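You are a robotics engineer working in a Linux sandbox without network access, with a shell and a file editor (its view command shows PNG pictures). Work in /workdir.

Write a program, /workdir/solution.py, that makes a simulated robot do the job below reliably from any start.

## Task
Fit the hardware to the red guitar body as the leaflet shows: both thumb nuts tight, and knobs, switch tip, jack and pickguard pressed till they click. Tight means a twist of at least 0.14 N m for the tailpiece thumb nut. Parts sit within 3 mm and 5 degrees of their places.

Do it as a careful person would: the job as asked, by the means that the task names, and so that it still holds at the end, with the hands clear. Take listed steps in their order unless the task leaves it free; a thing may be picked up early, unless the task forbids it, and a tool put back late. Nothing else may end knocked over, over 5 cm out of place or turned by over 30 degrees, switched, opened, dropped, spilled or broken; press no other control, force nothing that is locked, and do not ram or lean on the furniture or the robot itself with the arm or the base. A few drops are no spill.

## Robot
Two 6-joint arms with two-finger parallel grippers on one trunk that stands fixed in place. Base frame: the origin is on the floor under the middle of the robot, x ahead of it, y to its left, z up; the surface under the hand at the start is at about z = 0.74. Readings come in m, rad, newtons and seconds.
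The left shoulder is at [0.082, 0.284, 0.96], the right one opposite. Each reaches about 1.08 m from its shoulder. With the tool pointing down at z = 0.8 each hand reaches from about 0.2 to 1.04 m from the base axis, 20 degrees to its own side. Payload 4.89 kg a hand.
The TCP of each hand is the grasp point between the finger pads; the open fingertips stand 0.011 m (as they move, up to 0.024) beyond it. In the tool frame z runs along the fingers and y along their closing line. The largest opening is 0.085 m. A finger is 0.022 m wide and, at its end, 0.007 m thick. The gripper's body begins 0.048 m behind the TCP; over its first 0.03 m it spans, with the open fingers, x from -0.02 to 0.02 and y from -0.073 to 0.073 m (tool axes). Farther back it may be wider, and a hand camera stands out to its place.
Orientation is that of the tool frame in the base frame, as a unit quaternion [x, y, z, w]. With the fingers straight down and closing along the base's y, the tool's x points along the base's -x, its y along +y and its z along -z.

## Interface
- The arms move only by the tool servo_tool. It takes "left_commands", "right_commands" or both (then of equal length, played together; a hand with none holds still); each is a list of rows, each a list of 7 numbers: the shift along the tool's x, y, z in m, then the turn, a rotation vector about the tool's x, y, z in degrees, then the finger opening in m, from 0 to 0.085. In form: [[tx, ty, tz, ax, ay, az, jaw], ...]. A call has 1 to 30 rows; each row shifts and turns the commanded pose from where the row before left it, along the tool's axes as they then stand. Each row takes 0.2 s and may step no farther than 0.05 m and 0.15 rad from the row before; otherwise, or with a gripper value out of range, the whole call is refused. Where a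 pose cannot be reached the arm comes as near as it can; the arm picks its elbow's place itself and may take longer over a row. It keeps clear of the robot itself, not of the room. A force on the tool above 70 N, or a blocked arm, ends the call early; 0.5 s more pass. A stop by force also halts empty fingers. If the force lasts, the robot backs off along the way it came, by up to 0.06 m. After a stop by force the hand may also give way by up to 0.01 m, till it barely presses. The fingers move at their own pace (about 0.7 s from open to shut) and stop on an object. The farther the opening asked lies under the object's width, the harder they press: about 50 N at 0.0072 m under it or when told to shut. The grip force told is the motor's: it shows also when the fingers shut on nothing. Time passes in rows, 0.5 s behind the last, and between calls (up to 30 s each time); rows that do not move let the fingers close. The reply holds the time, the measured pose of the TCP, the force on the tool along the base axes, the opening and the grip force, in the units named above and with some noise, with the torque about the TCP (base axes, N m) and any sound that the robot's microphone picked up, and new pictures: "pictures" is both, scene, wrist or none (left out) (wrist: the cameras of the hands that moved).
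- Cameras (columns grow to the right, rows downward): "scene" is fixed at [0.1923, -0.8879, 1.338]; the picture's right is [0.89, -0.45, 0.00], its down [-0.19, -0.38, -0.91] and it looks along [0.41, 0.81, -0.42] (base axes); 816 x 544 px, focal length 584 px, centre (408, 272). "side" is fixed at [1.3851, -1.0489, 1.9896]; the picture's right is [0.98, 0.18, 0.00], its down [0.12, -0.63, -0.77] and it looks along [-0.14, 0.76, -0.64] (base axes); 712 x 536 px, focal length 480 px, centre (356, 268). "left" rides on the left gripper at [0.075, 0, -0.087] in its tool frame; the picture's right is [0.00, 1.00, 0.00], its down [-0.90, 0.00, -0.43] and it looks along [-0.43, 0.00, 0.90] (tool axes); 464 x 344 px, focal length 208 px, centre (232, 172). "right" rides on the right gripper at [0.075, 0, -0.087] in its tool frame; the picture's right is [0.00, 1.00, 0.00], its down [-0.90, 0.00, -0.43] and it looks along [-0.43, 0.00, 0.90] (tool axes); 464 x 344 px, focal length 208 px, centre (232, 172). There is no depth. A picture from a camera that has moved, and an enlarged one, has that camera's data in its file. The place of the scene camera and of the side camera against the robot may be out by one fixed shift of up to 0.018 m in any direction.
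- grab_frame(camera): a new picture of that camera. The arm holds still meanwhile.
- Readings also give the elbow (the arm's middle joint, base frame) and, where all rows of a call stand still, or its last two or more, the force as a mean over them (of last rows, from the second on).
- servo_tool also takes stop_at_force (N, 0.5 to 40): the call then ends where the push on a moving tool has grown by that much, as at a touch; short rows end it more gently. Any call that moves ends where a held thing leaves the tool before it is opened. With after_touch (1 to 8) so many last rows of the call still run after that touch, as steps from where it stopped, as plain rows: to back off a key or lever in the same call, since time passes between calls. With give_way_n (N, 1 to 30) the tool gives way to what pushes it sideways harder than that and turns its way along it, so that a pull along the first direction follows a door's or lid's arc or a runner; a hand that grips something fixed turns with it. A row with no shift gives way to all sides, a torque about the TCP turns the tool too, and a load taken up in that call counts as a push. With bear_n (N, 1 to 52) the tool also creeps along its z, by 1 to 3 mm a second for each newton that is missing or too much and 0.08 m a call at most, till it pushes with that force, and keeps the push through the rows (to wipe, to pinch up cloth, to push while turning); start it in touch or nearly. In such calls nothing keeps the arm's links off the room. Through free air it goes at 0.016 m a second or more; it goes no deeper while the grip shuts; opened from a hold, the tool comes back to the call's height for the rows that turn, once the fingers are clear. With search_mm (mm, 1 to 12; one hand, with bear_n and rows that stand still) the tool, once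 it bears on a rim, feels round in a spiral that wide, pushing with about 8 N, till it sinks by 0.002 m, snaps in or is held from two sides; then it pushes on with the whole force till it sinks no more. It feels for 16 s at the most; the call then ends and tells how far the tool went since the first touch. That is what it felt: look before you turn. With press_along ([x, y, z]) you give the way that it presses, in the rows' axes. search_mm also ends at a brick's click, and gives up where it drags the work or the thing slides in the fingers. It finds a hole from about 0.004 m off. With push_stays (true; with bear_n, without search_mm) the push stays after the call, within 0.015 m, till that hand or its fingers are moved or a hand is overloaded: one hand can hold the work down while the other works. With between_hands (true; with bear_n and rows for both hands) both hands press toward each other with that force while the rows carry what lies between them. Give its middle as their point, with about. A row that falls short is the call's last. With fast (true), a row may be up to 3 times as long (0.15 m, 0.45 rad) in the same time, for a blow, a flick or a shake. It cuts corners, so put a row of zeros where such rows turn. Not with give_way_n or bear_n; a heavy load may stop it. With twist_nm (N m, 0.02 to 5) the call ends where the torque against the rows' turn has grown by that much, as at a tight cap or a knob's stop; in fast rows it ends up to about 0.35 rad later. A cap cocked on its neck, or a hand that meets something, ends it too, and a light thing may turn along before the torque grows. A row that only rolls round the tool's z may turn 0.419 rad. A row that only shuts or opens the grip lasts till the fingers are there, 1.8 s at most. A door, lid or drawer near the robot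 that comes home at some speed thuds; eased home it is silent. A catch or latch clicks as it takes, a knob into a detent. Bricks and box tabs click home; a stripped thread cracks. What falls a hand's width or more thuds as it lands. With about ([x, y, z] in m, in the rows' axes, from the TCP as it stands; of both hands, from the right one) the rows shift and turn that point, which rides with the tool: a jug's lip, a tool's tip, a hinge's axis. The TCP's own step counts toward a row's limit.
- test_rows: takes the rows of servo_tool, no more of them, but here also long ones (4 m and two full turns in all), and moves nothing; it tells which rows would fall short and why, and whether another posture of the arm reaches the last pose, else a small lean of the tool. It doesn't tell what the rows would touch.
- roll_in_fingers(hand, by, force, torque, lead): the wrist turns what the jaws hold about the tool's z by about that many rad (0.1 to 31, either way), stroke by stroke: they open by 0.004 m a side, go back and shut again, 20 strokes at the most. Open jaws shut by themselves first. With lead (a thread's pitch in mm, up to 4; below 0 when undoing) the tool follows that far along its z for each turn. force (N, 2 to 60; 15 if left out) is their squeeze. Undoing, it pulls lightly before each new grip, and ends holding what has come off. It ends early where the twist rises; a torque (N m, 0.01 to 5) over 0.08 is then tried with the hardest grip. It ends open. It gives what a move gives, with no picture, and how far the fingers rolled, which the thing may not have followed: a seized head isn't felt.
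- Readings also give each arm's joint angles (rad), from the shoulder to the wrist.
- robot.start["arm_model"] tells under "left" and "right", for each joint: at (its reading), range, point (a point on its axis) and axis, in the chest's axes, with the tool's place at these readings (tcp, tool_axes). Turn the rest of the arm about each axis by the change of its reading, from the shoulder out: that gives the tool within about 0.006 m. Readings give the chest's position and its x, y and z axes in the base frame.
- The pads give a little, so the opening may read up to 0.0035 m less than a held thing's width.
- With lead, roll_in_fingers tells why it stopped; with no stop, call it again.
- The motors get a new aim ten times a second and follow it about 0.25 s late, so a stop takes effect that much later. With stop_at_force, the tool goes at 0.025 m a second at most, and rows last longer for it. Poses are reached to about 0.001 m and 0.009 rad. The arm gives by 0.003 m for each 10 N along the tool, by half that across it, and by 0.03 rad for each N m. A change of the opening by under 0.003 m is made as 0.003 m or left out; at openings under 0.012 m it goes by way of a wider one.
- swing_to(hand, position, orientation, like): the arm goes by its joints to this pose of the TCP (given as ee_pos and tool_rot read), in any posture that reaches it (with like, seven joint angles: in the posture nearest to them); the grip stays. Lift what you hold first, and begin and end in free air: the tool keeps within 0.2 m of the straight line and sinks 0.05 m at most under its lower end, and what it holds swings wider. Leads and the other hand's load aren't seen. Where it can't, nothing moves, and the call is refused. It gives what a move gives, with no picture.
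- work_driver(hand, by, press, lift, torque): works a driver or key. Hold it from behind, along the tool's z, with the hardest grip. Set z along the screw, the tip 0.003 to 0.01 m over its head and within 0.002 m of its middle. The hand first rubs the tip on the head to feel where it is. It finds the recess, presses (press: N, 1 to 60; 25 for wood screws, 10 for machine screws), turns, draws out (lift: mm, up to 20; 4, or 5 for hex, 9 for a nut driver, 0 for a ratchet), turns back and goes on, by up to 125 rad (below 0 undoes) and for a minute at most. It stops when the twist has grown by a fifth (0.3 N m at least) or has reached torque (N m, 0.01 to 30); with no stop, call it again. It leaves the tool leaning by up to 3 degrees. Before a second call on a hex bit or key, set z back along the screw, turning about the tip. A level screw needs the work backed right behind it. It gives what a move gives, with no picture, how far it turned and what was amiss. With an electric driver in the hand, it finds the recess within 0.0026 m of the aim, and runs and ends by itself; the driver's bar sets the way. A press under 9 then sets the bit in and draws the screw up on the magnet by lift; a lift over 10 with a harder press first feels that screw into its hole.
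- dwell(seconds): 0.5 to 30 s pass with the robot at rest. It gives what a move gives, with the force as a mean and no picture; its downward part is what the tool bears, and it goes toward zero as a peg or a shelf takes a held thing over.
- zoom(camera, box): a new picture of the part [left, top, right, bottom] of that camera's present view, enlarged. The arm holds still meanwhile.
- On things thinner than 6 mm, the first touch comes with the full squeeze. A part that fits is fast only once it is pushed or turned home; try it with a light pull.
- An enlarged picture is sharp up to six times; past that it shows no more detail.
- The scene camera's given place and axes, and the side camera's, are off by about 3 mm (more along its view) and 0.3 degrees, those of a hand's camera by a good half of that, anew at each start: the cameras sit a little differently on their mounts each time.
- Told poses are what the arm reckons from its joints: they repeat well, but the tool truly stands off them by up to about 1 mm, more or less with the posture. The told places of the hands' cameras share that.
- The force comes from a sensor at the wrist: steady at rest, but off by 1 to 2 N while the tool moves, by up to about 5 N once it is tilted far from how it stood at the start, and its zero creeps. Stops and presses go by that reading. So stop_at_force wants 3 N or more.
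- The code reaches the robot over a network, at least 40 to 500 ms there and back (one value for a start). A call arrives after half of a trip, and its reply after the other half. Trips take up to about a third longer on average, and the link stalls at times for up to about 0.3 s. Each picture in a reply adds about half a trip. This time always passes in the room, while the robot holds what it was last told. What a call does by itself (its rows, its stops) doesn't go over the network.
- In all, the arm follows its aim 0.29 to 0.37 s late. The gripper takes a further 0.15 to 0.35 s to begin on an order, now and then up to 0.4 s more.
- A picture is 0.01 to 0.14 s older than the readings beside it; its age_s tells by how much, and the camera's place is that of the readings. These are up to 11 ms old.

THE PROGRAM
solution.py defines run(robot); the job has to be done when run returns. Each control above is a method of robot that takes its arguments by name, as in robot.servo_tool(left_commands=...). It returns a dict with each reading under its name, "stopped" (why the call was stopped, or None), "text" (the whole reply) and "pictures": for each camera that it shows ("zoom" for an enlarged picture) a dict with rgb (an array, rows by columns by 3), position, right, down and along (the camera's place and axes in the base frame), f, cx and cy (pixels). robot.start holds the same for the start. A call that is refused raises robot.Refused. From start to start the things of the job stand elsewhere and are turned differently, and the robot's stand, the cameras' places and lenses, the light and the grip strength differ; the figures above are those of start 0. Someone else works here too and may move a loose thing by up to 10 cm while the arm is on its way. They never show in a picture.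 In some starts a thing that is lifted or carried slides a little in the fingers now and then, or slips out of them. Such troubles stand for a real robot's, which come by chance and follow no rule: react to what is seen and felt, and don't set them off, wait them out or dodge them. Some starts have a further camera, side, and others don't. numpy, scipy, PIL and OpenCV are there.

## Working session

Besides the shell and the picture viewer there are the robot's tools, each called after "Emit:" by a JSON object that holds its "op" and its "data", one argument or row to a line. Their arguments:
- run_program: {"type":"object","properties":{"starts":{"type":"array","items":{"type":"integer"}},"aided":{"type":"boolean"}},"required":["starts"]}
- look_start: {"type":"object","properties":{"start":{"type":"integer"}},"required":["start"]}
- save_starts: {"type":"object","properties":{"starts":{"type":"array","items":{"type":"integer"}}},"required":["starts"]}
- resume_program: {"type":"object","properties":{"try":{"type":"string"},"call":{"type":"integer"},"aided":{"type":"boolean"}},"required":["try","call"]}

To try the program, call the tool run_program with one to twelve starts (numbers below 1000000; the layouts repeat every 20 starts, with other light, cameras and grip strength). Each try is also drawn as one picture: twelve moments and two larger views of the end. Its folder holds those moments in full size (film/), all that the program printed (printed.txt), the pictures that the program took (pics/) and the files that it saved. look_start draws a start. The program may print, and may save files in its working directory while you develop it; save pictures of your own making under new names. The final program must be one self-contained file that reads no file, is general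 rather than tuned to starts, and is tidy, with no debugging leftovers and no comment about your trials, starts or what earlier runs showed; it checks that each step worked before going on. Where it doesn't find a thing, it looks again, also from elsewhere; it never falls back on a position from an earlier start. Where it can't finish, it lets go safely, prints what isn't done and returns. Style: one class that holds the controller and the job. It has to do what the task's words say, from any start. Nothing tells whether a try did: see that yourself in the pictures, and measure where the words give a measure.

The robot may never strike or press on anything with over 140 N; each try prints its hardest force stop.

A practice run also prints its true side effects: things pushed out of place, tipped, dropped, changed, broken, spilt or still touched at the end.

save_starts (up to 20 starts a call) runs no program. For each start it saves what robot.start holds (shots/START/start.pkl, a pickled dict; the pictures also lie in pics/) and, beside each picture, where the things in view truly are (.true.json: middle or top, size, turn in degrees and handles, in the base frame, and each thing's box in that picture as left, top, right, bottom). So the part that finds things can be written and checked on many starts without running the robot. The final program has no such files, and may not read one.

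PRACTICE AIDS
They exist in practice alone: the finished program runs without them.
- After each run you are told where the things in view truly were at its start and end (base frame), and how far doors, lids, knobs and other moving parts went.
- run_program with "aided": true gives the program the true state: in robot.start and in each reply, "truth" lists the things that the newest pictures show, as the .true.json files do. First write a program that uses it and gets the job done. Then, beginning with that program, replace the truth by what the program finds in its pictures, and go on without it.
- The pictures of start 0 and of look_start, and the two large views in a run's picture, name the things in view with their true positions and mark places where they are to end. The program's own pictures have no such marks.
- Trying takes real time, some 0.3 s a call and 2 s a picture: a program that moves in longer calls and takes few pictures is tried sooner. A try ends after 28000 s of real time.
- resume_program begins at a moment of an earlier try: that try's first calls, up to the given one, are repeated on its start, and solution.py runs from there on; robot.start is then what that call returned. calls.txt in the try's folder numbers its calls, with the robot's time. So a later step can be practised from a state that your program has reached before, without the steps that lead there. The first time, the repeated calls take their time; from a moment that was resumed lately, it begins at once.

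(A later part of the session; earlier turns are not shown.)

```bash
cd /workdir && cat src/g_plan.py
```

```text
    # ------------------------------------------------------------ the room on the table

    @staticmethod
    def cells(points):
        """The terrain map's rows and columns, one a millimetre, under these points."""
        index = np.rint((np.asarray(points)[..., :2] - MAP_CORNER) / MM).astype(int).clip(0, MAP_SIZE - 1)
        return index[..., 0], index[..., 1]

    def board_spots(self):
        return place(self.bench, at_height(lattice((-370, -165), (390, 125), 15), BOARD_LEVEL / MM) * MM)

    def map_ground(self):
        """Maps the heights of table, board and body, also with their edges drawn in and pushed out a little."""
        level = self.bench[2, 3]
        ground = np.full(MAP_SIZE, level + TABLE_LEVEL, np.float32)
        slabs = [(self.bench, BOARD_OUTLINE, BOARD_LEVEL)]
        slabs += [(self.bench, outline, BOARD_LEVEL + height * MM) for outline, height in FIXTURES]
        for pose, outline, top in slabs + [(self.body, BODY_OUTLINE, 0.0)]:
            rows, columns = self.cells(place(pose, at_height(outline, 0) * MM))
            cv2.fillPoly(ground, [np.c_[columns, rows].astype(np.int32)], float(level + top))
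        limits = [grow(ground, np.ones((5, 5), np.uint8)) for grow in (cv2.erode, cv2.dilate)]
        self.terrain = SimpleNamespace(ground=ground, ground_limits=limits)

    def map_terrain(self, without=None):
        """Maps the height of all that is known on the table, but for one part."""
        fittings = self.body_on_map()
        clouds = [*self.clutter.values(), place(fittings, self.body_skin)]
        clouds += [place(part.pose, part.kind.skin) for part in self.loose if part is not without]
        clouds += [place(fittings @ step.fitted, step.kind.skin) for step in self.steps if step.fitted is not None]
        points, terrain = np.vstack(clouds), self.terrain
        things = np.zeros(MAP_SIZE, np.float32)
        np.maximum.at(things, self.cells(points), points[:, 2].astype(np.float32))
        heights = np.maximum(things, terrain.ground)
        terrain.things, terrain.near, terrain.wide, terrain.far = (
            cv2.dilate(layer, np.ones((size, size), np.uint8))
            for layer, size in ((things, 3), (heights, 3), (heights, 7), (heights, 19)))

    def body_on_map(self):
        return shifted(self.body, (self.bench[2, 3] - self.body[2, 3]) * UP)

    def height_over(self, heights, poses, points):
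        """For each pose, how far the lowest of the points placed by it lies above a map."""
        lows = []
        for first in range(0, len(poses), 500):
            some = poses[first:first + 500]
            world = points @ some[:, :3, :3].transpose(0, 2, 1) + some[:, None, :3, 3]
            lows.append((world[..., 2] - heights[self.cells(world)]).min(axis=1))
        return np.concatenate(lows)

    def room(self, tools, opening, wide=False):
        """The clearance under the hand at each tool pose."""
        fingers, rest = hand_points(opening)
        return np.minimum(self.height_over(self.terrain.wide if wide else self.terrain.near, tools, fingers),
                          self.height_over(self.terrain.far, tools, rest) - 3 * MM)

    def room_on_way(self, hand, tools):
        """The clearance of the hand and its load in passing, with an allowance for parts not seen yet."""
        held = self.held[hand]
        points = np.vstack(hand_points(held.width if held else max(self.jaw[hand], self.opening(hand))))
        if held:
            points = np.vstack([points, place(held.pose, held.kind.skin[::4])])
        return self.height_over(np.maximum(self.terrain.far, self.bench[2, 3] - 0.01), tools, points)

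    def way_is_free(self, tool, opening, direction):
        tools = np.array([shifted(tool, direction * far) for far in (0.005, 0.012, 0.022, 0.04)])
        return self.room(tools, opening).min() > 0

    def can_reach(self, hand, *tools):
        for tool in tools:
            key = (hand, *np.rint(tool[:3, 3] / 0.008), *np.rint(tool[:3, ::2].ravel() / 0.06))
            if key not in self.reachable:
                self.reachable[key] = self.solve(hand, tool) is not None
            if not self.reachable[key]:
                return False
        return True

    def can_take(self, hand, tool, spread):
        """Whether the hand can come up to this grip along its fingers, and lift from there."""
        back = -tool[:3, 2]
        return (self.can_reach(hand, tool, shifted(tool, 0.04 * back), shifted(tool, 0.05 * UP))
                and self.way_is_free(tool, spread, back))

    # ------------------------------------------------------------ choosing grips

    @staticmethod
    def lean_cost(tools):
        lean = np.degrees(np.arccos(np.clip(-tools[..., 2, 2], -1, 1)))
        return np.where(lean < 62, lean / 25 + (lean / 45) ** 4, np.inf)

    def yaw_cost(self, hand, tools):
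        """Favours the camera on the robot's side of the hand."""
        outward = unit((tools[..., :3, 3] - self.shoulder(hand))[..., :2])
        return 0.4 * (1 + (tools[..., :2, 0] * outward).sum(axis=-1))

    def pick_options(self, part):
        """The grips for which there is room round the part: their indices, tool poses, openings and costs."""
        grips = part.kind.grips
        gap = self.height_over(self.terrain.ground, part.pose[None], part.kind.skin)[0]
        tools = shifted(part.pose, -gap * UP if abs(gap) < 3 * MM else 0) @ grips.approach
        costs = grips.cost + self.lean_cost(tools)
        spreads = np.zeros(len(costs))
        sizes = np.c_[grips.width, grips.span].round(3)
        for width, span in np.unique(sizes, axis=0):
            index = np.flatnonzero((sizes == (width, span)).all(axis=1) & np.isfinite(costs))
            if len(index):
                pads = np.vstack([lattice(*box, 1.0) for box in hand_boxes(width)[:4]])
                index = index[self.height_over(self.terrain.ground, tools[index], pads) > 0.4 * MM]
            for extra, wide, cost in ((14, True, 0), (8, True, 0.7), (8, False, 2), (4, False, 4)):
                if len(index):
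                    free = self.room(tools[index], span + extra * MM, wide) > 0.4 * MM
                    spreads[index[free]] = span + extra * MM
                    costs[index[free]] += cost
                    index = index[~free]
        for tool in self.tried_grips:
            alike = (np.einsum("nij,ij->n", tools[:, :3, :3], tool[:3, :3]) > 2.9)
            costs[alike & (np.linalg.norm(tools[:, :3, 3] - tool[:3, 3], axis=1) < 0.012)] += 3
        index = np.flatnonzero(spreads)
        return index, tools[index], spreads[index], costs[index]

    def seat_of(self, step):
        """Where the step's part belongs, in the body's axes; knobs and tip go by the plate as it was fitted."""
        plate = next(other for other in self.steps if other.kind.name == "control plate")
        if step.kind.name in ("knob", "switch tip") and plate.fitted is not None:
            return plate.fitted @ inverse(plate.seat) @ step.seat
        return step.seat

    def seating(self, hand, step, grip, width):
        """The best way round to seat a part held by this grip: (cost, turn, way left at release), or None."""
        kind = step.kind
        spins = [turn("z", around) for around in range(0, 360, 15)] if kind.round else [np.eye(3)]
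        turns = np.array([frame(rotation=one @ other) for one in spins for other in kind.turns])
        tools = self.body_on_map() @ self.seat_of(step) @ turns @ grip
        costs = kind.cocks * self.lean_cost(tools) + self.yaw_cost(hand, tools)
        if kind.screws:
            centred = np.linalg.norm(inverse(grip)[:2, 3]) < 1.5 * MM
            costs[(tools[:, 2, 2] > -np.cos(np.radians(4))) | (not centred)] = np.inf
        index = np.flatnonzero(np.isfinite(costs))
        if not len(index):
            return None
        short = np.maximum(0.5 * MM - self.room(tools[index], width + 6 * MM), 0)
        cramped = self.room(tools[index], width + 6 * MM, True) + short < 0
        costs = costs[index] + short / (2 * MM) + 2 * cramped
        for k in np.argsort(costs):
            tool = tools[index[k]]
            if short[k] < 0.35 * kind.entry * MM and self.can_reach(hand, tool, shifted(tool, 0.04 * UP)):
                return SimpleNamespace(cost=costs[k], turn=turns[index[k]], short=short[k])
        return None

    def attitudes(self, kind, grips, widths, lying):
        """For each grip the best way to set the part down: its pose over a floor at z = 0, and the cost.

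        The part ends upright or, if lying is set, on its side. It may be let go
        leaning a little, or just above the floor, where the fingers need the room.
        """
        ups = [UP, -UP][:1 + (kind.name == "thumb nut")]
        if lying:
            sides = unit(np.cross(grips[:, :3, 1], UP)) if kind.round else np.array([0.0, 1, 0])
            ups = [sides, -sides]
        corners = np.vstack([lattice(*box, 1.0) for box in hand_boxes(np.median(widths) + 4 * MM)])
        corners[32:] += 0.006 * np.sign(corners[32:]) * [1, 1, 0]
        best = np.full(len(grips), np.inf), np.tile(np.eye(4), (len(grips), 1, 1))
        for up, lean in itertools.product(ups, range(0, kind.steady + 1, 10)):
            up = np.broadcast_to(up, (len(grips), 3))
            toward = unit(-grips[:, :3, 2] + up * (up * grips[:, :3, 2]).sum(axis=1, keepdims=True) + 1e-6)
            z = unit(up * np.cos(np.radians(lean)) + toward * np.sin(np.radians(lean)))
            x = unit(np.cross(grips[:, :3, 1], z))
            poses = np.tile(np.eye(4), (len(grips), 1, 1))
            poses[:, :3, :3] = np.stack([x, np.cross(z, x), z], axis=1)
            poses[:, 2, 3] = -(z @ kind.corners.T).min(axis=1)
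            tools = poses @ grips
            drop = np.maximum(0.8 * MM - (tools[:, 2, :3] @ corners.T).min(axis=1) - tools[:, 2, 3], 0)
            poses[:, 2, 3] += drop
            costs = self.lean_cost(tools) + 2 * lean / kind.steady + np.where(drop < 0.012, drop / (1.2 * MM), np.inf)
            better = (costs < best[0]) & (np.abs(grips[:, 2, 1]) < 0.5)
            best[0][better], best[1][better] = costs[better], poses[better]
        return best

    def as_it_lies(self, kind, pose):
        """The attitude of a part in this pose, over a floor at z = 0."""
        rotation = self.bench[:3, :3].T @ pose[:3, :3]
        return frame(-(kind.corners @ rotation[2]).min() * UP, rotation)

    def landing_spots(self, hand, point, step):
        """Free places on the board, best first, from which a hand can take the part on to its seat."""
        spots = self.board_spots()
        even = np.abs(self.terrain.near - spots[0, 2]) < 1 * MM
        space = cv2.distanceTransform(even.astype(np.uint8), cv2.DIST_L2, 5)[self.cells(spots)] * MM
        within = {one: np.linalg.norm((np.vstack([spots, (self.body @ step.seat)[:3, 3]]) - self.shoulder(one))[:, :2],
                                      axis=1) < UPRIGHT_REACH for one in HANDS}
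        onward = np.any([within[one][:-1] & within[one][-1] for one in HANDS], axis=0)
        costs = np.linalg.norm(spots - point, axis=1) + 12 * np.maximum(0.05 - space, 0)
        costs += 2.0 * ~onward + 1.0 * ~within[hand][:-1]
        chosen = []
        for k in np.argsort(costs):
            if space[k] > 0.022 and all(np.linalg.norm(spots[k] - other) > 0.04 for other in chosen):
                chosen.append(spots[k])
        return chosen[:6]

    def landing(self, hand, kind, spots, attitude, grip, width, drop=1.5 * MM):
        """The part's pose for letting it go at the first spot that suits, its top toward the robot, or None."""
        skin = kind.skin[::3]
        for spot in spots:
            poses = np.array([frame(spot, self.bench[:3, :3] @ turn("z", around)) @ attitude
                              for around in range(0, 360, 15)])
            rise = np.maximum(-self.height_over(self.terrain.near, poses, skin),
                              0.5 * MM - self.room(poses @ grip, width + 6 * MM, True)).clip(0)
            under = self.terrain.ground[self.cells(skin @ poses[:, :3, :3].transpose(0, 2, 1) + spot)]
            free = (rise < drop) & (under.min(axis=1) > spot[2] - 1 * MM)
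            poses[:, 2, 3] += rise
            tools = poses @ grip
            for k in np.argsort(self.yaw_cost(hand, tools) + rise / (2 * MM) + 1.5 * poses[:, 0, 2]):
                if free[k] and self.can_take(hand, tools[k], width + 6 * MM):
                    return poses[k]
        return None

    @staticmethod
    def hands_clash(giver, width, taker, spread, margin=3 * MM):
        """Whether the hands would touch as one comes up to the part and the other draws back from it."""
        boxes, points = hand_boxes(width + 8 * MM), np.vstack(hand_points(spread))
        between = inverse(giver) @ taker
        poses = [between @ frame(shift) for shift in [(0, 0, 0), (0, 0, -0.02), *TAKER_LOOKS]]
        poses += [shifted(between, (0, 0, back)) for back in (0.02, 0.05)]
        return any(in_boxes(place(pose, points), boxes, margin).any() for pose in poses)

    def meeting(self, giver, kind, spots, grips, widths):
        """The part's pose, low over a free spot, in which both hands reach their grips from their own sides."""
        up = -unit(grips[0][:3, 2] + grips[1][:3, 2])
        left = unit(grips[1][:3, 2] - grips[0][:3, 2]) * SIDE[giver]
        for spot, yaw, tilt in itertools.product(spots, (0, 25, -25), (0, 15, -15)):
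            pose = frame(spot, turn("z", yaw) @ turn("y", tilt) @ np.array([np.cross(left, up), left, up]))
            rooms = [self.room((pose @ grip)[None], width + 0.025, True)[0] for grip, width in zip(grips, widths)]
            pose[2, 3] += 0.018 - min(*rooms, self.height_over(self.terrain.far, pose[None], kind.skin[::4])[0])
            ways = [[pose @ grip @ frame((0, 0, -back)) for back in (0, 0.12)] for grip in grips]
            if (pose[2, 3] < spot[2] + 0.1 and self.can_reach(giver, *ways[0])
                    and self.can_reach(OTHER[giver], *ways[1])):
                return pose
        return None

    def passing(self, giver, step, grip, width, spots):
        """The other hand's best grip for taking the held part over in the air and seating it, or None."""
        kind, taker = step.kind, OTHER[giver]
        grips = kind.grips
        apart = np.degrees(np.arccos(np.clip(grips.pose[:, :3, 2] @ grip[:3, 2], -1, 1)))
        costs = grips.cost + self.lean_cost(grips.pose) + np.maximum(apart - 90, 0) / 20
        costs[(apart < 60) | (apart > 135) | (grips.width < THIN)] = np.inf
        best = None
        for k in np.argsort(costs)[:1500]:
            if not np.isfinite(costs[k]) or (best and costs[k] >= best.cost):
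                break
            spread = grips.width[k] + 14 * MM
            key = (kind.name, taker, k)
            if key not in self.seatings:
                self.seatings[key] = self.seating(taker, step, grips.pose[k], grips.width[k])
            seating = self.seatings[key]
            if seating is None or self.hands_clash(grip, width, grips.pose[k], spread):
                continue
            cost = costs[k] + seating.cost - self.lean_cost(grips.pose[k])
            if best is None or cost < best.cost:
                pose = self.meeting(giver, kind, spots, (grip, grips.pose[k]), (width, grips.width[k]))
                if pose is not None:
                    best = SimpleNamespace(cost=cost, aim="seat", pose=pose, grip=grips.pose[k],
                                           approach=grips.pose[k], width=grips.width[k], spread=spread)
        return best

    def plan(self, part, step, favoured):
        """Chooses hand and grip: straight to the seat if that goes well, else to the board or to the other hand.

        A part that isn't the step's is only set aside. Returns None if the part can't be taken where it lies.
        """
        self.map_terrain(without=part)
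        kind, self.seatings = part.kind, {}
        index, tools, spreads, costs = self.pick_options(part)
        grips, widths = kind.grips.pose[index], kind.grips.width[index]
        if not len(index):
            return None
        leans = np.min([self.lean_cost(frame(rotation=one) @ grips) for one in kind.turns], axis=0)
        onward, attitudes, detour = {"seat": kind.cocks * leans}, {}, DETOUR + 2 * self.detours
        aims = [] if kind.name == "pickguard" else ["upright"]
        if kind.round and not kind.screws and part.pose[2, 2] < -0.5:
            aims.append("lying")
        for aim in aims:
            cost, attitudes[aim] = self.attitudes(kind, grips, widths, aim == "lying")
            onward[aim] = cost + detour + 2 * DETOUR * (aim == "lying")
        if not kind.round:
            onward["pass"] = np.full(len(grips), detour + 2.0)
        onward["aside"] = np.full(len(grips), detour + 4.0 * DETOUR)
        attitudes["aside"] = [self.as_it_lies(kind, part.pose)] * len(grips)
        best = SimpleNamespace(cost=np.inf)
        for aim, hand in itertools.product(onward if kind is step.kind else ["aside"], HANDS):
            distance = np.linalg.norm(tools[:, :3, 3] - self.shoulder(hand), axis=1)
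            bounds = costs + onward[aim] + self.yaw_cost(hand, tools) + 3 * distance - 2 * (hand == favoured)
            spots, tried = None if aim == "seat" else self.landing_spots(hand, part.pose[:3, 3], step), 0
            for k in np.argsort(bounds)[:3000]:
                if bounds[k] >= best.cost or tried > (600 if aim == "seat" else 40):
                    break
                if not self.can_take(hand, tools[k], spreads[k]):
                    continue
                tried += 1
                if aim == "seat":
                    seating = self.seating(hand, step, grips[k], widths[k])
                    cost = bounds[k] - onward[aim][k] + seating.cost if seating else np.inf
                elif aim == "pass":
                    passing = self.passing(hand, step, grips[k], widths[k], spots)
                    cost = bounds[k] + passing.cost - 2 if passing else np.inf
                else:
                    pose = self.landing(hand, kind, spots, attitudes[aim][k], grips[k], widths[k])
                    cost = np.inf if pose is None else bounds[k]
                if cost < best.cost:
                    best = SimpleNamespace(cost=cost, aim=aim, hand=hand, grip=grips[k], width=widths[k],
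                                           approach=kind.grips.approach[index[k]], spread=spreads[k])
        return best if np.isfinite(best.cost) else None

    def taking_cost(self, kind, pose):
        """The cost of the best grip that either hand can get on a part that lies so."""
        _, tools, spreads, costs = self.pick_options(SimpleNamespace(kind=kind, pose=pose))
        return next((costs[k] for k in np.argsort(costs)[:300]
                     if any(self.can_take(hand, tools[k], spreads[k]) for hand in HANDS)), 30)

    def pushing(self, hand, part, shift):
        """The tool's pose, just behind the part, from which the shut fingers can push it by shift, or None."""
        middle, points = part.pose[:3, 3], place(part.pose, part.kind.skin[::2])
        heading = heading_of(middle - self.shoulder(hand))
        for tilt, yaw, roll in itertools.product((0, 15, 30, 45), (0, 30, -30, 60, -60), (0, 90, -90, 180)):
            axes = pointing_down(heading + yaw, tilt) @ turn("z", roll)
            tool = frame(middle - fingertip_reach(0) * axes[:, 2], axes)
            while in_boxes(place(inverse(tool), points), hand_boxes(0), 3 * MM).any():
                tool = shifted(tool, -shift / 20)
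            way = np.array([shifted(tool, share * shift) for share in np.linspace(0, 1, 9)])
            if self.room(way, 0).min() > 0.5 * MM and self.can_reach(hand, tool, way[-1], shifted(tool, 0.04 * UP)):
                return tool
        return None

    def plan_push(self, part):
        """The hand, its first pose and the shift of a push that leaves the part easier to take, or None."""
        self.map_terrain(without=part)
        points, options = place(part.pose, part.kind.skin), []
        for shift in (turn("z", around) @ (PUSH, 0, 0) for around in range(0, 360, 20)):
            way = points + np.linspace(0, 1, 9)[:, None, None] * shift
            caught = (way[..., 2] < self.terrain.near[self.cells(way)] - 2.5 * MM).sum(axis=1)
            offset = (part.pose[:3, 3] + shift - self.bench[:3, 3])[:2]
            if caught.max() <= caught[0] + 2 and (np.abs(offset) < (0.26, 0.5)).all():
                cost = self.taking_cost(part.kind, shifted(part.pose, shift))
                options.append((cost + 10 * np.linalg.norm(offset), shift))
        nearest = self.nearest_hand(part.pose[:3, 3])
        for _, shift in sorted(options, key=lambda option: option[0]):
            for hand in (nearest, OTHER[nearest]):
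                tool = self.pushing(hand, part, shift)
                if tool is not None:
                    return hand, tool, shift
        return None
```

```bash
cd /workdir && sed -n 1,270p src/h_steps.py
```

```text
    # ------------------------------------------------------------ looking about

    def station(self, hand, eye, axes):
        """The tool's pose that puts its camera at the eye."""
        return frame(eye - axes @ self.mount[hand][:3, 3], axes)

    def whole_picture(self, hand):
        return self.zoom(hand, np.r_[0, 0, self.camera(hand, np.eye(4)).size])

    def overview(self, hand, attempt):
        """Calibrates the hand's camera and takes a picture of the table from high up."""
        eye = np.array([0.56 + 0.03 * (attempt % 3), (0.17 + 0.03 * attempt) * SIDE[hand], TABLE_HEIGHT + 0.43])
        tool = self.station(hand, eye, pointing_down(-12 * SIDE[hand], 14))
        self.go(hand, self.line(self.tool(hand), tool, 0.04), rest=3)
        self.calibrated[hand] = self.calibrated[hand] or self.calibrate(hand)
        return self.whole_picture(hand)

    def take_bearings(self):
        """Finds the body, the board and the leaflet's stand; tells whether they are there."""
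        for attempt in range(6):
            with contextlib.suppress(*TROUBLES):
                views = [self.overview(hand, attempt) for hand in HANDS]
                if all(self.calibrated.values()) and self.find_body(views) and self.find_bench(views):
                    return True
        return False

    def side_of(self, point):
        return HANDS[int(point[1] < self.bench[1, 3])]

    def scan(self, hand):
        """Pictures of that hand's half of the table from four stations, a little different ones each time."""
        self.use(hand)
        self.jaw[hand] = OPEN
        shift = 0.03 * np.sin(np.array([2.4, -1.1]) * self.scans[hand])
        self.scans[hand] += 1
        width, height = self.camera(hand, np.eye(4)).size
        stations = []
        for out, ahead, tilt in ((0.19, -0.17, 0), (0.19, -0.07, 9), (0.33, -0.07, 9), (0.33, -0.17, 0)):
            eye = self.bench[:3, 3] + (ahead + shift[1], out * SIDE[hand] + shift[0], 0.32)
            self.travel(hand, self.station(hand, eye, pointing_down(0, tilt)), 0.03)
            stations.append([self.zoom(hand, np.array([u, v, u + 0.345, v + 0.345]) * [width, height, width, height])
                             for u, v in itertools.product((0, 0.3275, 0.655), (0, 0.26))])
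        return stations

    def survey(self):
        """Searches anew those halves of the table on which something may have changed."""
        stations = {hand: self.scan(hand) for hand in HANDS if hand in self.stale}
        self.clutter.pop("bumps", None)
        self.search(stations)
        self.stale.clear()

    def search(self, stations):
        spots = self.bench[:3, 3] + at_height(lattice((-0.26, -0.54), (0.3, 0.54), 0.04), BOARD_LEVEL + 0.008)
        halves = {hand: spots[(spots[:, 1] - self.bench[1, 3]) * SIDE[hand] > -0.03] for hand in stations}
        self.sightings = [one for one in self.sightings if self.side_of(one.pose[:3, 3]) not in stations
                          or (one.sure and self.on_body(one.pose[:3, 3]))]
        self.find_parts(sum(stations.values(), []), np.unique(np.vstack(list(halves.values())), axis=0))
        for hand in stations:
            self.clutter[hand] = self.find_cords(stations[hand], halves[hand])
        self.map_terrain()

    def viewpoints(self, hand, target, height, offsets):
        """Tool poses, all turned alike, that put the camera at these offsets (outward, sideways) over the target."""
        heading = heading_of(target - self.shoulder(hand))
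        for back, tilt, rise in ((0, 0, 0), (0.04, 10, 0), (0.08, 20, 0), (0, 0, 0.05), (0.12, 28, 0.02),
                                 (0.16, 34, 0.04), (0.16, 20, 0.1), (0.24, 35, 0.1)):
            eyes = [target + turn("z", heading) @ (out - back, side, height + rise) for out, side in offsets]
            tools = np.array([self.station(hand, eye, pointing_down(heading, tilt)) for eye in eyes])
            if self.room(tools, OPEN, True).min() > 0.02 and self.can_reach(hand, *tools):
                return tools
        raise RuntimeError(f"the {hand} hand has no view of that place")

    def look_round(self, hand, target, *radii):
        """Pictures of a place from three sides, enlarged to each radius."""
        self.use(hand)
        self.jaw[hand] = OPEN
        self.map_terrain()
        views = []
        for tool in self.viewpoints(hand, target, 0.18, ((0.0, 0.075), (-0.085, 0), (0.0, -0.075))):
            self.travel(hand, tool)
            views += [self.zoom_on(hand, target + radius * SIGHTS) for radius in radii]
        return views

    def nearest_hand(self, point):
        return min(HANDS, key=lambda hand: np.linalg.norm(point - self.shoulder(hand)))

    def note(self, kind, pose):
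        """Enters a part whose place is known."""
        self.sightings.append(SimpleNamespace(kind=kind, pose=pose, share=1.0, rating=1.0, sure=True))
        self.assign()

    def forget(self, part):
        """Drops a sighting, and those that lost to it at its place."""
        outline = cKDTree(place(part.pose, part.kind.skin)[:, :2])
        self.sightings = [one for one in self.sightings if one is not part and (
            any(one is other for other in self.loose) or outline.query(one.pose[:2, 3])[0] > 4 * MM)]
        self.assign()

    def lose(self, kind, point):
        """Notes that a part has gone from a place, so that the table round it is searched again."""
        self.lost = SimpleNamespace(kind=kind, point=point)
        self.stale |= {self.side_of(point + (0, aside, 0)) for aside in (-0.08, 0.08)}

    def recognise(self, part, views, spread):
        """The best credible sighting of a loose part in close views of its place, or None."""
        kind, point = part.kind, part.pose[:3, 3]
        seen = self.identify(kind, [[view] for view in views], point, spread)
        if seen and not (seen.rating > 0.12 - 0.04 * self.vain_searches and self.is_vacant(kind, seen.pose, 6 * MM)):
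            seen = None
        again = self.rate(kind, self.fit(kind.model, part.pose, views), views)
        needed = (seen.share if seen else 0.48) + (-0.03 if self.on_body(point) else 0.1)
        return again if part.rating > CLEAR and again.share > needed else seen

    def inspect(self, part):
        """Measures a loose part from close by and returns the hand that looked."""
        kind, point = part.kind, part.pose[:3, 3]
        hand, seen = self.nearest_hand(point), None
        for spread in (0, 0.024):
            views = self.look_round(hand, point, kind.radius + 0.008 + spread)
            self.map_terrain(without=part)
            seen = max(filter(None, (seen, self.recognise(part, views, spread))), default=None, key=self.weight)
            if seen.share > GOOD_FIT if seen else part.rating < CLEAR:
                break
        if seen is None:
            self.sightings = [one for one in self.sightings if one is not part]
            self.assign()
            if part.rating > CLEAR:
                self.lose(kind, point)
            else:
                self.mistaken.append((kind, point))
            raise RuntimeError(f"the {kind.name} is not where it was expected")
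        part.pose = self.right_way_up(kind, self.fit(kind.model, seen.pose, views, (1, 0.6, 0.4)), views)
        part.rating, part.sure = 1.0, True
        return hand

    def choose_part(self, step):
        """A loose part for this step, the one that lies best; searches the table where that is called for."""
        if self.stale:
            self.survey()
        parts = [part for part in self.loose if part.kind is step.kind]
        if parts:
            return min(parts, key=self.awkwardness)
        self.vain_searches += 1
        self.stale = set(HANDS)
        if self.vain_searches % 2 == 0:
            self.mistaken.clear()
            step.placed, step.hand = self.seat_of(step), self.nearest_hand((self.body @ step.seat)[:3, 3])
        raise RuntimeError(f"no {step.kind.name} is in sight")

    def awkwardness(self, part):
        """Prefers the part that was seen clearly and stands upright, near the robot and clear of others."""
        point = part.pose[:3, 3]
        upright = max((part.pose[:3, :3] @ same)[2, 2] for same in part.kind.turns)
        gap = min((np.linalg.norm(other.pose[:3, 3] - point) - other.kind.radius
                   for other in self.loose if other is not part), default=1)
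        return point[0] - upright + 10 * max(0.04 - gap, 0) + 0.3 * self.tries_at(part) - 5 * min(part.rating, CLEAR)

    def tries_at(self, part):
        gaps = [np.linalg.norm(tool[:3, 3] - part.pose[:3, 3]) for tool in self.tried_grips]
        return sum(gap < part.kind.radius + 0.02 for gap in gaps)

    def assembly(self, without=None):
        """The edge model of the body with all that is fitted to it."""
        pieces = body_drawing()
        for step in self.steps:
            if step.fitted is not None and step is not without:
                pieces += [placed(piece, step.fitted[:3, :3], step.fitted[:3, 3] / MM) for piece in step.kind.drawing]
        return edge_model(pieces, 2.0)

    def refit_body(self, views, without=None):
        """Measures the body anew in these pictures."""
        model, seeds, spreads = self.assembly(without), [levelled(self.body)], (3, 3, 1, 0.04, 0.04, 1)
        views = self.covered(views, self.body, [self.slab])
        share, pose = self.best_fit(model, seeds, views, (3, 2, 1.2, 0.8, 0.5), spreads)
        if share < 0.75:
            seeds += [shifted(seeds[0], shift) for shift in lattice((-0.004, -0.004, 0), (0.004, 0.004, 0), 1.0)]
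            share, pose = self.best_fit(model, seeds, views, (5, 3, 2, 1.2, 0.8, 0.5), spreads)
        self.body_doubted = share < 0.4
        if self.body_doubted:
            raise RuntimeError("the body is not where it was expected")
        self.body = pose

    def locate_body(self, hand, near):
        """Measures the body round a place on it, from where the hand now holds a part."""
        held, views = self.held[hand], []
        for side in (-1, 1):
            middle = near + self.tool(hand)[:3, :3] @ (0.02, 0.045 * side, 0)
            views.append(self.zoom_on(hand, middle + lattice((-0.05, -0.05, 0), (0.05, 0.05, 0), 1.0)))
        self.refit_body(self.covered(views, self.tool(hand) @ held.pose, held.kind.model.solids.values()))

    def look_for_body(self, hand):
        """Finds the body again from above."""
        self.use(hand)
        views = []
        for tool in self.viewpoints(hand, self.body[:3, 3], 0.32, ((-0.1, 0.08), (-0.1, -0.08))):
            self.travel(hand, tool, 0.03)
            views.append(self.whole_picture(hand))
        if not self.find_body(views):
            raise RuntimeError("the body is not in sight")
        self.body_doubted = False
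        self.map_ground()
        self.map_terrain()

    # ------------------------------------------------------------ taking and setting down

    def pick(self, part, plan):
        """Grasps the part, after a last look from just behind the grip, and lifts it."""
        hand, kind = plan.hand, part.kind
        self.use(hand)
        self.map_terrain()
        self.jaw[hand] = min(plan.spread + 0.012, OPEN)
        goal = part.pose @ plan.approach
        self.tried_grips.append(goal)
        self.travel(hand, goal @ frame((0, 0, -0.04)), 6 * MM)
        self.servo(hand, [], rest=2)
        view = self.zoom_on(hand, place(part.pose, kind.corners), 10 * MM)
        sight = aligning(UP, unit(part.pose[:3, 3] - view.pose[:3, 3]))
        pose = self.fit(kind.model, part.pose, [view], prior=(part.pose, sight, (3, 3, 0.4, 1.5, 1.5, 4)))
        if self.agreement(kind.model, pose, [view])[0] < 0.36:
            raise RuntimeError(f"the {kind.name} is no longer where it was")
        part.pose = pose
        self.grasp(hand, kind, pose, plan)
        self.forget(part)
        if self.feel(hand, shifted(self.tool(hand), 0.035 * UP), 12, 5 * MM) and not self.is_empty(hand):
            self.servo(hand, self.line(self.tool(hand), pose @ plan.approach, 2 * MM), rest=1)
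            self.let_go(hand)
            self.note(kind, pose)
            raise RuntimeError(f"the {kind.name} is stuck")
        self.measure_held(hand)

    def grasp(self, hand, kind, pose, plan):
        """Brings the open fingers up to a part and shuts them on it."""
        goal = pose @ plan.approach
        self.jaw[hand] = plan.spread
        self.settle(hand, goal @ frame((0, 0, -0.022)))
        if not self.feel(hand, goal, 5, 1.5 * MM):
            self.settle(hand, goal)
        elif self.missed(hand, goal) < 3 * MM:
            self.servo(hand, [shifted(self.tool(hand), 0.6 * MM * UP)], rest=2)
        if self.missed(hand, goal) < 3.6 * MM:
            self.set_jaw(hand, 0.0)
        if self.jaw[hand] or not -4.5 * MM < self.opening(hand) - plan.width < 5 * MM:
            self.set_jaw(hand, plan.spread)
            self.withdraw(hand)
            raise RuntimeError(f"the fingers missed the {kind.name}")
        grip = inverse(plan.grip) @ plan.approach @ inverse(self.tool(hand)) @ pose
        grip[1, 3] = inverse(plan.grip)[1, 3]
        self.held[hand] = SimpleNamespace(kind=kind, pose=grip, width=plan.width, aim=plan.aim, share=0.0, tries=0,
                                          gone=False)

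    def push(self, part):
        """Pushes a part a little way with the shut fingers; tells whether there was a way to."""
        self.tried_grips.append(part.pose)
        plan = self.plan_push(part)
        if plan is None:
            return False
        hand, tool, shift = plan
        self.detours += 1
        self.use(hand)
        self.map_terrain()
        self.set_jaw(hand, 0.0)
        self.travel(hand, shifted(tool, 0.03 * UP), 6 * MM)
        if not self.feel(hand, tool, 5, 2 * MM):
            self.feel(hand, shifted(tool, shift), 8, 2 * MM)
            gone = (self.tool(hand) - tool)[:3, 3] @ unit(shift)
            part.pose = shifted(part.pose, max(gone - 4 * MM, 0) * unit(shift))
            self.glide(hand, shifted(self.tool(hand), -3 * MM * unit(shift)))
        self.glide(hand, shifted(self.tool(hand), 0.04 * UP), 0.01)
        return True
```

```bash
cd /workdir && sed -n 271,530p src/h_steps.py; cat src/i_job.py
```

```text
    def make_room(self, part, step):
        """Picks up one of the other parts that hem this one in."""
        outline = cKDTree(place(part.pose, part.kind.corners))
        for other in self.loose:
            gap = outline.query(place(other.pose, other.kind.skin))[0].min()
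            if other is not part and other.kind.grips and gap < 0.03:
                plan = self.plan(other, step, self.inspect(other))
                if plan:
                    self.pick(other, plan)
                    return
        raise RuntimeError(f"no way found to get at the {part.kind.name}")

    def pass_over(self, giver, step):
        """Gives the held part to the other hand, low over the board; tells whether there was a way to."""
        held, taker = self.held[giver], OTHER[giver]
        spots = self.landing_spots(giver, self.tool(giver)[:3, 3], step)
        plan = self.passing(giver, step, inverse(held.pose), held.width, spots)
        held.tries += 1
        if plan is None:
            return False
        self.detours += 1
        self.travel(giver, plan.pose @ inverse(held.pose), 6 * MM)
        self.measure_held(giver)
        try:
            pose = self.measure_offered(giver, plan)
            held.pose = inverse(self.tool(giver)) @ pose
            if self.hands_clash(inverse(held.pose), held.width, plan.grip, plan.spread, 0.5 * MM):
                raise RuntimeError(f"the {held.kind.name} has slid in the fingers")
            self.grasp(taker, held.kind, pose, plan)
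            self.let_go(giver)
        finally:
            idle = giver if self.held[taker] else taker
            self.withdraw(idle, 0.08, 0.02)
            self.park(idle)
        self.measure_held(taker)
        return True

    def measure_offered(self, giver, plan):
        """The pose of the part in the giver's fingers, as the other hand sees it in coming up."""
        held, taker = self.held[giver], OTHER[giver]
        kind, pose, views = held.kind, self.tool(giver) @ held.pose, []
        self.jaw[taker] = min(plan.spread + 0.012, OPEN)
        self.travel(taker, pose @ plan.grip @ frame((0, 0, -0.12)))
        for shift in TAKER_LOOKS:
            self.settle(taker, pose @ plan.grip @ frame(shift))
            views.append(self.zoom_on(taker, place(pose, kind.corners), 12 * MM))
            views[-1].blockers += self.hand_shapes(giver, self.tool(giver))
        seeds = [self.tool(giver) @ slid for slid in self.slides(held, (0, 6, -6), (0, 6), (0, 10, -10))]
        share, pose = self.best_fit(kind.model, seeds, views, (6, 4, 2.5, 1.6, 1, 0.6, 0.4))
        if share < 0.45:
            raise RuntimeError(f"the {kind.name} is not to be seen in the other hand")
        return pose

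    @staticmethod
    def slides(held, sideways, outward, leans):
        """The poses that the held part takes in sliding between the pads by these millimetres and degrees."""
        pads = frame((0, 0, fingertip_reach(held.width) - 4 * MM))
        return [pads @ frame((x * MM, 0, z * MM), turn("y", lean)) @ inverse(pads) @ held.pose
                for x, z, lean in itertools.product(sideways, outward, leans)]

    def withdraw(self, hand, distance=0.035, pace=7 * MM):
        """Draws the empty fingers back along the tool."""
        goal = shifted(self.tool(hand), -distance * self.tool(hand)[:3, 2])
        for _ in range(2):
            if not self.servo(hand, self.line(self.tool(hand), goal, pace))["stopped"]:
                break

    def let_go(self, hand):
        """Opens the fingers just enough and draws them back."""
        self.ease_off(hand)
        self.set_jaw(hand, max(self.held[hand].width, self.opening(hand)) + 6 * MM)
        self.held[hand] = None
        self.withdraw(hand)

    def is_empty(self, hand):
        held = self.held[hand]
        return self.opening(hand) < 3 * MM if held.width > THIN else held.gone

    def measure_held(self, hand):
        """Finds how the part sits in the fingers; tells whether it has slid since it was last seen."""
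        held, tool = self.held[hand], self.tool(hand)
        if self.is_empty(hand):
            raise RuntimeError(f"the {held.kind.name} slipped out of the fingers")
        if held.width < THIN:
            return False
        model = held.kind.model
        view = self.zoom_on(hand, place(tool @ held.pose, held.kind.corners), 9 * MM)
        back = inverse(view.tool)
        view.pose, view.blockers = back @ view.pose, [moved(back, shape) for shape in view.blockers]
        reaches = (1.6, 1, 0.6, 0.4, 0.3)
        share, pose = self.best_fit(model, [held.pose], [view], reaches, (0.8, 0.4, 0.5, 1, 1.5, 1))
        if share < max(held.share - 0.07, 0.65):
            seeds = self.slides(held, (0, 3, -3, 6, -6), (0, 4), (0, 8, -8, 18, -18))
            slid = self.best_fit(model, seeds, [view], reaches, (2, 0.5, 1.5, 2, 6, 2))
            if slid[0] > share + 0.05 + 15 * np.linalg.norm(slid[1][:3, 3] - pose[:3, 3]):
                share, pose = slid
        change = np.linalg.norm(place(pose, held.kind.corners) - place(held.pose, held.kind.corners), axis=1).max()
        held.pose, held.share = pose, share
        return change > 1.2 * MM

    def set_down(self, hand, step):
        """Sets the held part on the board, as nearly upright as the grip allows."""
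        held = self.held[hand]
        self.map_terrain()
        self.detours, step.placed = self.detours + 1, None
        for _ in range(3):
            pose = self.landing_for(hand, step)
            above = shifted(pose, 0.012 * UP) @ inverse(held.pose)
            self.travel(hand, above, 6 * MM)
            self.settle(hand, above)
            if not self.measure_held(hand):
                break
        goal = pose @ inverse(held.pose)
        gap = self.height_over(self.terrain.ground, pose[None], held.kind.skin)[0]
        if self.feel(hand, shifted(goal, -2 * MM * UP) if gap < 0.8 * MM else goal, 4):
            if self.missed(hand, goal) > 7 * MM:
                self.bumped(hand)
            self.servo(hand, [shifted(self.tool(hand), 0.3 * MM * UP)], rest=1)
        pose = self.tool(hand) @ held.pose
        self.let_go(hand)
        self.note(held.kind, pose)

    def landing_for(self, hand, step):
        """The pose in which to let the held part go."""
        held = self.held[hand]
        grip = inverse(held.pose)
        now = self.tool(hand) @ held.pose
        spots = self.landing_spots(hand, now[:3, 3], step)
        for lying in {"aside": (), "lying": (True, False)}.get(held.aim, (False, True))[:1 + held.kind.round]:
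            cost, attitude = self.attitudes(held.kind, grip[None], [held.width], lying)
            pose = self.landing(hand, held.kind, spots, attitude[0], grip, held.width) if np.isfinite(cost[0]) else None
            if pose is not None:
                return pose
        attitude = self.as_it_lies(held.kind, now)
        pose = self.landing(hand, held.kind, spots, attitude, grip, held.width)
        if pose is None:
            pose = self.landing(hand, held.kind, spots, attitude, grip, held.width, 0.02)
        if pose is None:
            raise RuntimeError(f"no place found to set the {held.kind.name} down")
        return pose

    # ------------------------------------------------------------ seating the parts

    def line_up(self, hand, step):
        """Holds the part just over its seat; returns its seated pose, or None if this grip can't seat it."""
        held, kind = self.held[hand], step.kind
        self.map_terrain()
        for _ in range(4):
            seating = self.seating(hand, step, inverse(held.pose), held.width)
            if seating is None:
                return None
            seat = self.seat_of(step) @ seating.turn
            above = shifted(self.body @ seat, (kind.entry + 10) * MM * UP) @ inverse(held.pose)
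            self.travel(hand, above, 6 * MM)
            step.placed, step.hand, step.fast = seat, hand, False
            self.settle(hand, above)
            self.locate_body(hand, (self.body @ seat)[:3, 3])
            if not self.measure_held(hand):
                self.settle(hand, shifted(self.body @ seat, (kind.entry + 3) * MM * UP) @ inverse(held.pose))
                return self.body @ seat
        raise RuntimeError(f"the {kind.name} keeps sliding in the fingers")

    def insert(self, hand, step):
        """Lowers the held part onto its seat, feels it in and lets go; tells whether the grip allowed that."""
        held, kind = self.held[hand], step.kind
        held.tries += 1
        seat = self.line_up(hand, step)
        if seat is None:
            return False
        goal = seat @ inverse(held.pose)
        for force in (6,) if kind.screws else (6, 12):
            self.feel(hand, shifted(goal, -4 * MM * UP), force)
            entered = self.tool(hand)[2, 3] - goal[2, 3] < kind.entry / 2 * MM
            if self.is_empty(hand):
                raise RuntimeError(f"the {kind.name} slipped out of the fingers")
            if entered:
                break
        if kind.screws:
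            step.fast = self.screw_down(hand)
        elif not entered:
            self.bear_down(hand, 20 if kind.clicks else 10, search_mm=3)
        for force in (20, 45):
            if kind.clicks and not step.fast:
                self.bear_down(hand, force)
        self.let_go(hand)
        return True

    def screw_down(self, hand):
        """Turns the nut between the fingers; tells whether it came tight."""
        for _ in range(5):
            reply = self.call("roll_in_fingers", hand=hand, by=12, force=15, torque=NUT_TORQUE, lead=1.0)
            self.jaw[hand] = self.opening(hand)
            if "rose to the torque" in reply["text"]:
                return True
        return False

    def reach_down(self, hand, point, opening, tilts):
        """Brings the fingertips to just above a point and returns the tool's pose for them to be there."""
        self.use(hand)
        self.map_terrain()
        self.jaw[hand] = opening
        heading = heading_of(point - self.shoulder(hand))
        axes = [pointing_down(heading + yaw, tilt) for tilt in tilts for yaw in (0, 30, -30, 60, -60, 90, -90)]
        tools = np.array([frame(point - fingertip_reach(opening) * one[:, 2], one) for one in axes])
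        rooms = self.room(tools, opening)
        for tool, room in zip(tools, rooms):
            if room > min(0, rooms.max()) - 0.5 * MM and self.can_reach(hand, tool):
                self.travel(hand, shifted(tool, 0.022 * UP), 6 * MM)
                self.settle(hand, shifted(tool, 0.012 * UP))
                return tool
        raise RuntimeError(f"the {hand} hand cannot get at that place")

    def press(self, hand, point):
        """Pushes down on a point with the shut fingers."""
        tool = self.reach_down(hand, point, 0.0, (0, 10, 20))
        self.feel(hand, shifted(tool, -4 * MM * UP), 5)
        self.bear_down(hand, 52)
        self.withdraw(hand)

    def tighten(self, hand, point, jammed):
        """Takes hold of a nut on its stud and screws it down, first backing it off if it has jammed."""
        self.feel(hand, self.reach_down(hand, point - 2 * MM * UP, 0.031, (0,)), 5)
        if jammed:
            self.call("roll_in_fingers", hand=hand, by=-6, force=30, torque=2 * NUT_TORQUE, lead=-1.0)
        tight = self.screw_down(hand)
        self.set_jaw(hand, 0.031)
        self.withdraw(hand)
        return tight

    def among_fittings(self, step, views):
        return self.covered(views, self.body, [*self.assembly(without=step).solids.values(), self.slab])

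    def fit_on_seat(self, kind, seat, views):
        """The best (share, pose) for a part that sits on this seat, or has stuck on its way in."""
        reaches = (2.5, 1.5, 1, 0.6, 0.4)
        best = self.best_fit(kind.model, [seat], views, reaches, (2, 2, 1, 0.5, 0.5, 3))
        stuck = [shifted(seat, rise * MM * UP) for rise in np.arange(-1.5, kind.entry + 3, 1.5)]
        foot = frame(kind.corners[:, 2].min() * UP)
        cocked = [shifted(seat @ foot @ frame(rotation=spin(turn("z", around)[:, 0] * lean)) @ inverse(foot), rise * UP)
                  for around, lean, rise in itertools.product(range(0, 360, 45), (0.2, 0.5), (3 * MM, kind.entry * MM))]
        for seeds, spreads, enough in ((stuck, (3, 3, 3, 3, 3, 3), 1), (cocked, (5, 5, 5, 10, 10, 10), 0.5)):
            if best[0] < enough:
                share, pose = self.best_fit(kind.model, seeds, views, reaches, spreads)
                best = (share, pose) if share > best[0] + 0.03 else best
        return best

    def examine(self, step):
        """Looks at a seat and returns the pose of the part on it, in the body's axes, or None."""
        kind = step.kind
        views = self.look_round(step.hand, (self.body @ step.placed)[:3, 3], 0.075, kind.radius + 0.005)
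        self.refit_body(self.covered(views[::2], self.body @ step.placed, kind.model.solids.values()), without=step)
        views = self.among_fittings(step, views[1::2])
        share, pose = self.fit_on_seat(kind, self.body @ step.placed, views)
        if share < 0.45 or not self.has_colour(kind, pose, views):
            return None
        return inverse(self.body) @ self.right_way_up(kind, pose, views)

    # ------------------------------------------------------------ the job

    def offsets(self, step, pose):
        """How far a pose lies from the step's seat: sideways, upward and in degrees."""
        seat = self.seat_of(step)
        shift = pose[:3, 3] - seat[:3, 3]
        turned = [seat[:3, :3] @ same for same in step.kind.turns]
        if step.kind.round:
            lean = min(angle(pose[:3, 2], one[:, 2]) for one in turned)
        else:
            lean = min(np.degrees(np.linalg.norm(rotvec(one.T @ pose[:3, :3]))) for one in turned)
        return np.linalg.norm(shift[:2]), shift[2], lean

    def sits_right(self, step, pose):
        aside, above, lean = self.offsets(step, pose)
        return aside < 2 * MM and above < (1.5 if step.kind.screws else 2.5) * MM and lean < 4.5

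    def drive_home(self, step, pose):
        """Screws a nut down, or presses a part till it clicks."""
        if step.kind.screws:
            step.fast = self.tighten(step.hand, pose[:3, 3], jammed=step.fast)
            return
        for point in step.kind.press_points:
            self.press(step.hand, place(pose, point))
            if step.fast:
                return

    def finish(self, step):
        """Checks what lies on the step's seat and drives it home; a part that sits badly is noted as loose."""
        kind = step.kind
        for tries_left in (3, 2, 1, 0):
            pose = self.examine(step)
            if pose is None:
                self.lose(kind, (self.body @ step.placed)[:3, 3])
                step.placed = None
                raise RuntimeError(f"the {kind.name} is not on its seat")
            aside, above, lean = self.offsets(step, pose)
            step.fast |= not kind.screws and (not kind.clicks or (tries_left < 2 and above < 0.7 * MM))
            if step.fast and self.sits_right(step, pose):
                step.fitted = pose
                return
            entered = aside < 2.5 * MM and lean < 12 and above < (kind.entry - 2.5 * kind.clicks) * MM
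            if not (tries_left and entered and (kind.clicks or kind.screws)):
                break
            self.drive_home(step, self.body @ pose)
        step.placed = None
        self.note(kind, self.body @ pose)
        raise RuntimeError(f"the {kind.name} does not sit right")

    def holder(self):
        return next((hand for hand in HANDS if self.held[hand]), None)

    def advance(self, step):
        """Takes the step's part one move on: into the fingers, the other hand, onto the board or onto its seat."""
        hand = self.holder()
        if self.body_doubted:
            self.look_for_body(hand or HANDS[0])
        elif hand:
            held = self.held[hand]
            onward = {"seat": self.insert, "pass": self.pass_over}.get(held.aim)
            if not (onward and held.tries < 2 and onward(hand, step)):
                self.set_down(hand, step)
        elif step.placed is not None:
            self.finish(step)
        else:
            part = self.choose_part(step)
            plan = self.plan(part, step, self.inspect(part))
            if plan and (self.tries_at(part) % 6 < 5 or self.on_body(part.pose[:3, 3])):
                self.pick(part, plan)
            elif not self.push(part):
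                self.make_room(part, step)
        return step.fitted is not None

    def recover(self):
        """After trouble: notes a part that has left the fingers, and gets the hands into free air."""
        for hand in HANDS:
            held, tool = self.held[hand], self.tool(hand)
            if held:
                self.set_jaw(hand, 0.0)
                if self.is_empty(hand):
                    self.held[hand] = None
                    self.lose(held.kind, tool[:3, 3])
            if self.room_on_way(hand, tool[None])[0] < 0.015:
                self.servo(hand, self.line(tool, shifted(tool, 0.03 * UP), 6 * MM), rest=1)

    def persist(self, action, *arguments):
        """Repeats an action, recovering from its troubles, till it tells that it is done or hope is gone."""
        troubles = self.vain_searches = self.detours = 0
        while troubles + self.detours < 24 and self.vain_searches < 5:
            try:
                if action(*arguments):
                    return True
            except TROUBLES as trouble:
                troubles += 1
                self.report(trouble)
                with contextlib.suppress(*TROUBLES):
                    self.recover()
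        return False

    @staticmethod
    def report(trouble):
        print(f"Trying again: {trouble}.")

    def open_steps(self):
        return [step for step in self.steps if step.fitted is None]

    def fit_all(self):
        return all(self.persist(self.advance, step) for step in self.open_steps())

    def review(self):
        """Looks the guitar over, half by half, and reopens each step whose part is no longer in its place."""
        if self.body_doubted:
            self.look_for_body(HANDS[0])
        for side in (1, -1):
            middle = place(self.body, (0.068 * side - 0.012, -0.025, 0))
            views = self.look_round(self.nearest_hand(middle), middle, 0.085)
            self.refit_body(views)
            for step in self.steps:
                if step.fitted is not None and (step.seat[0, 3] + 0.012) * side > 0 and not self.is_there(step, views):
                    step.placed, step.fitted = step.fitted, None
        return True

    def is_there(self, step, views):
        share, pose = self.fit_on_seat(step.kind, self.body @ step.fitted, self.among_fittings(step, views))
        return step.fast and share > 0.45 and self.sits_right(step, inverse(self.body) @ pose)

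    def stand_clear(self):
        """Sets down what is still held and takes both hands out of the way."""
        if self.holder():
            self.set_down(self.holder(), self.open_steps()[0])
        for hand in HANDS:
            self.park(hand)
        return True

    def work(self):
        if self.take_bearings():
            for reviews_left in (2, 1, 0):
                if self.open_steps() and self.fit_all() and reviews_left:
                    self.persist(self.review)
            self.persist(self.stand_clear)
        undone = ", ".join(step.kind.name for step in self.open_steps())
        print(f"Not fitted: {undone}." if undone else "All the hardware is fitted.")
```

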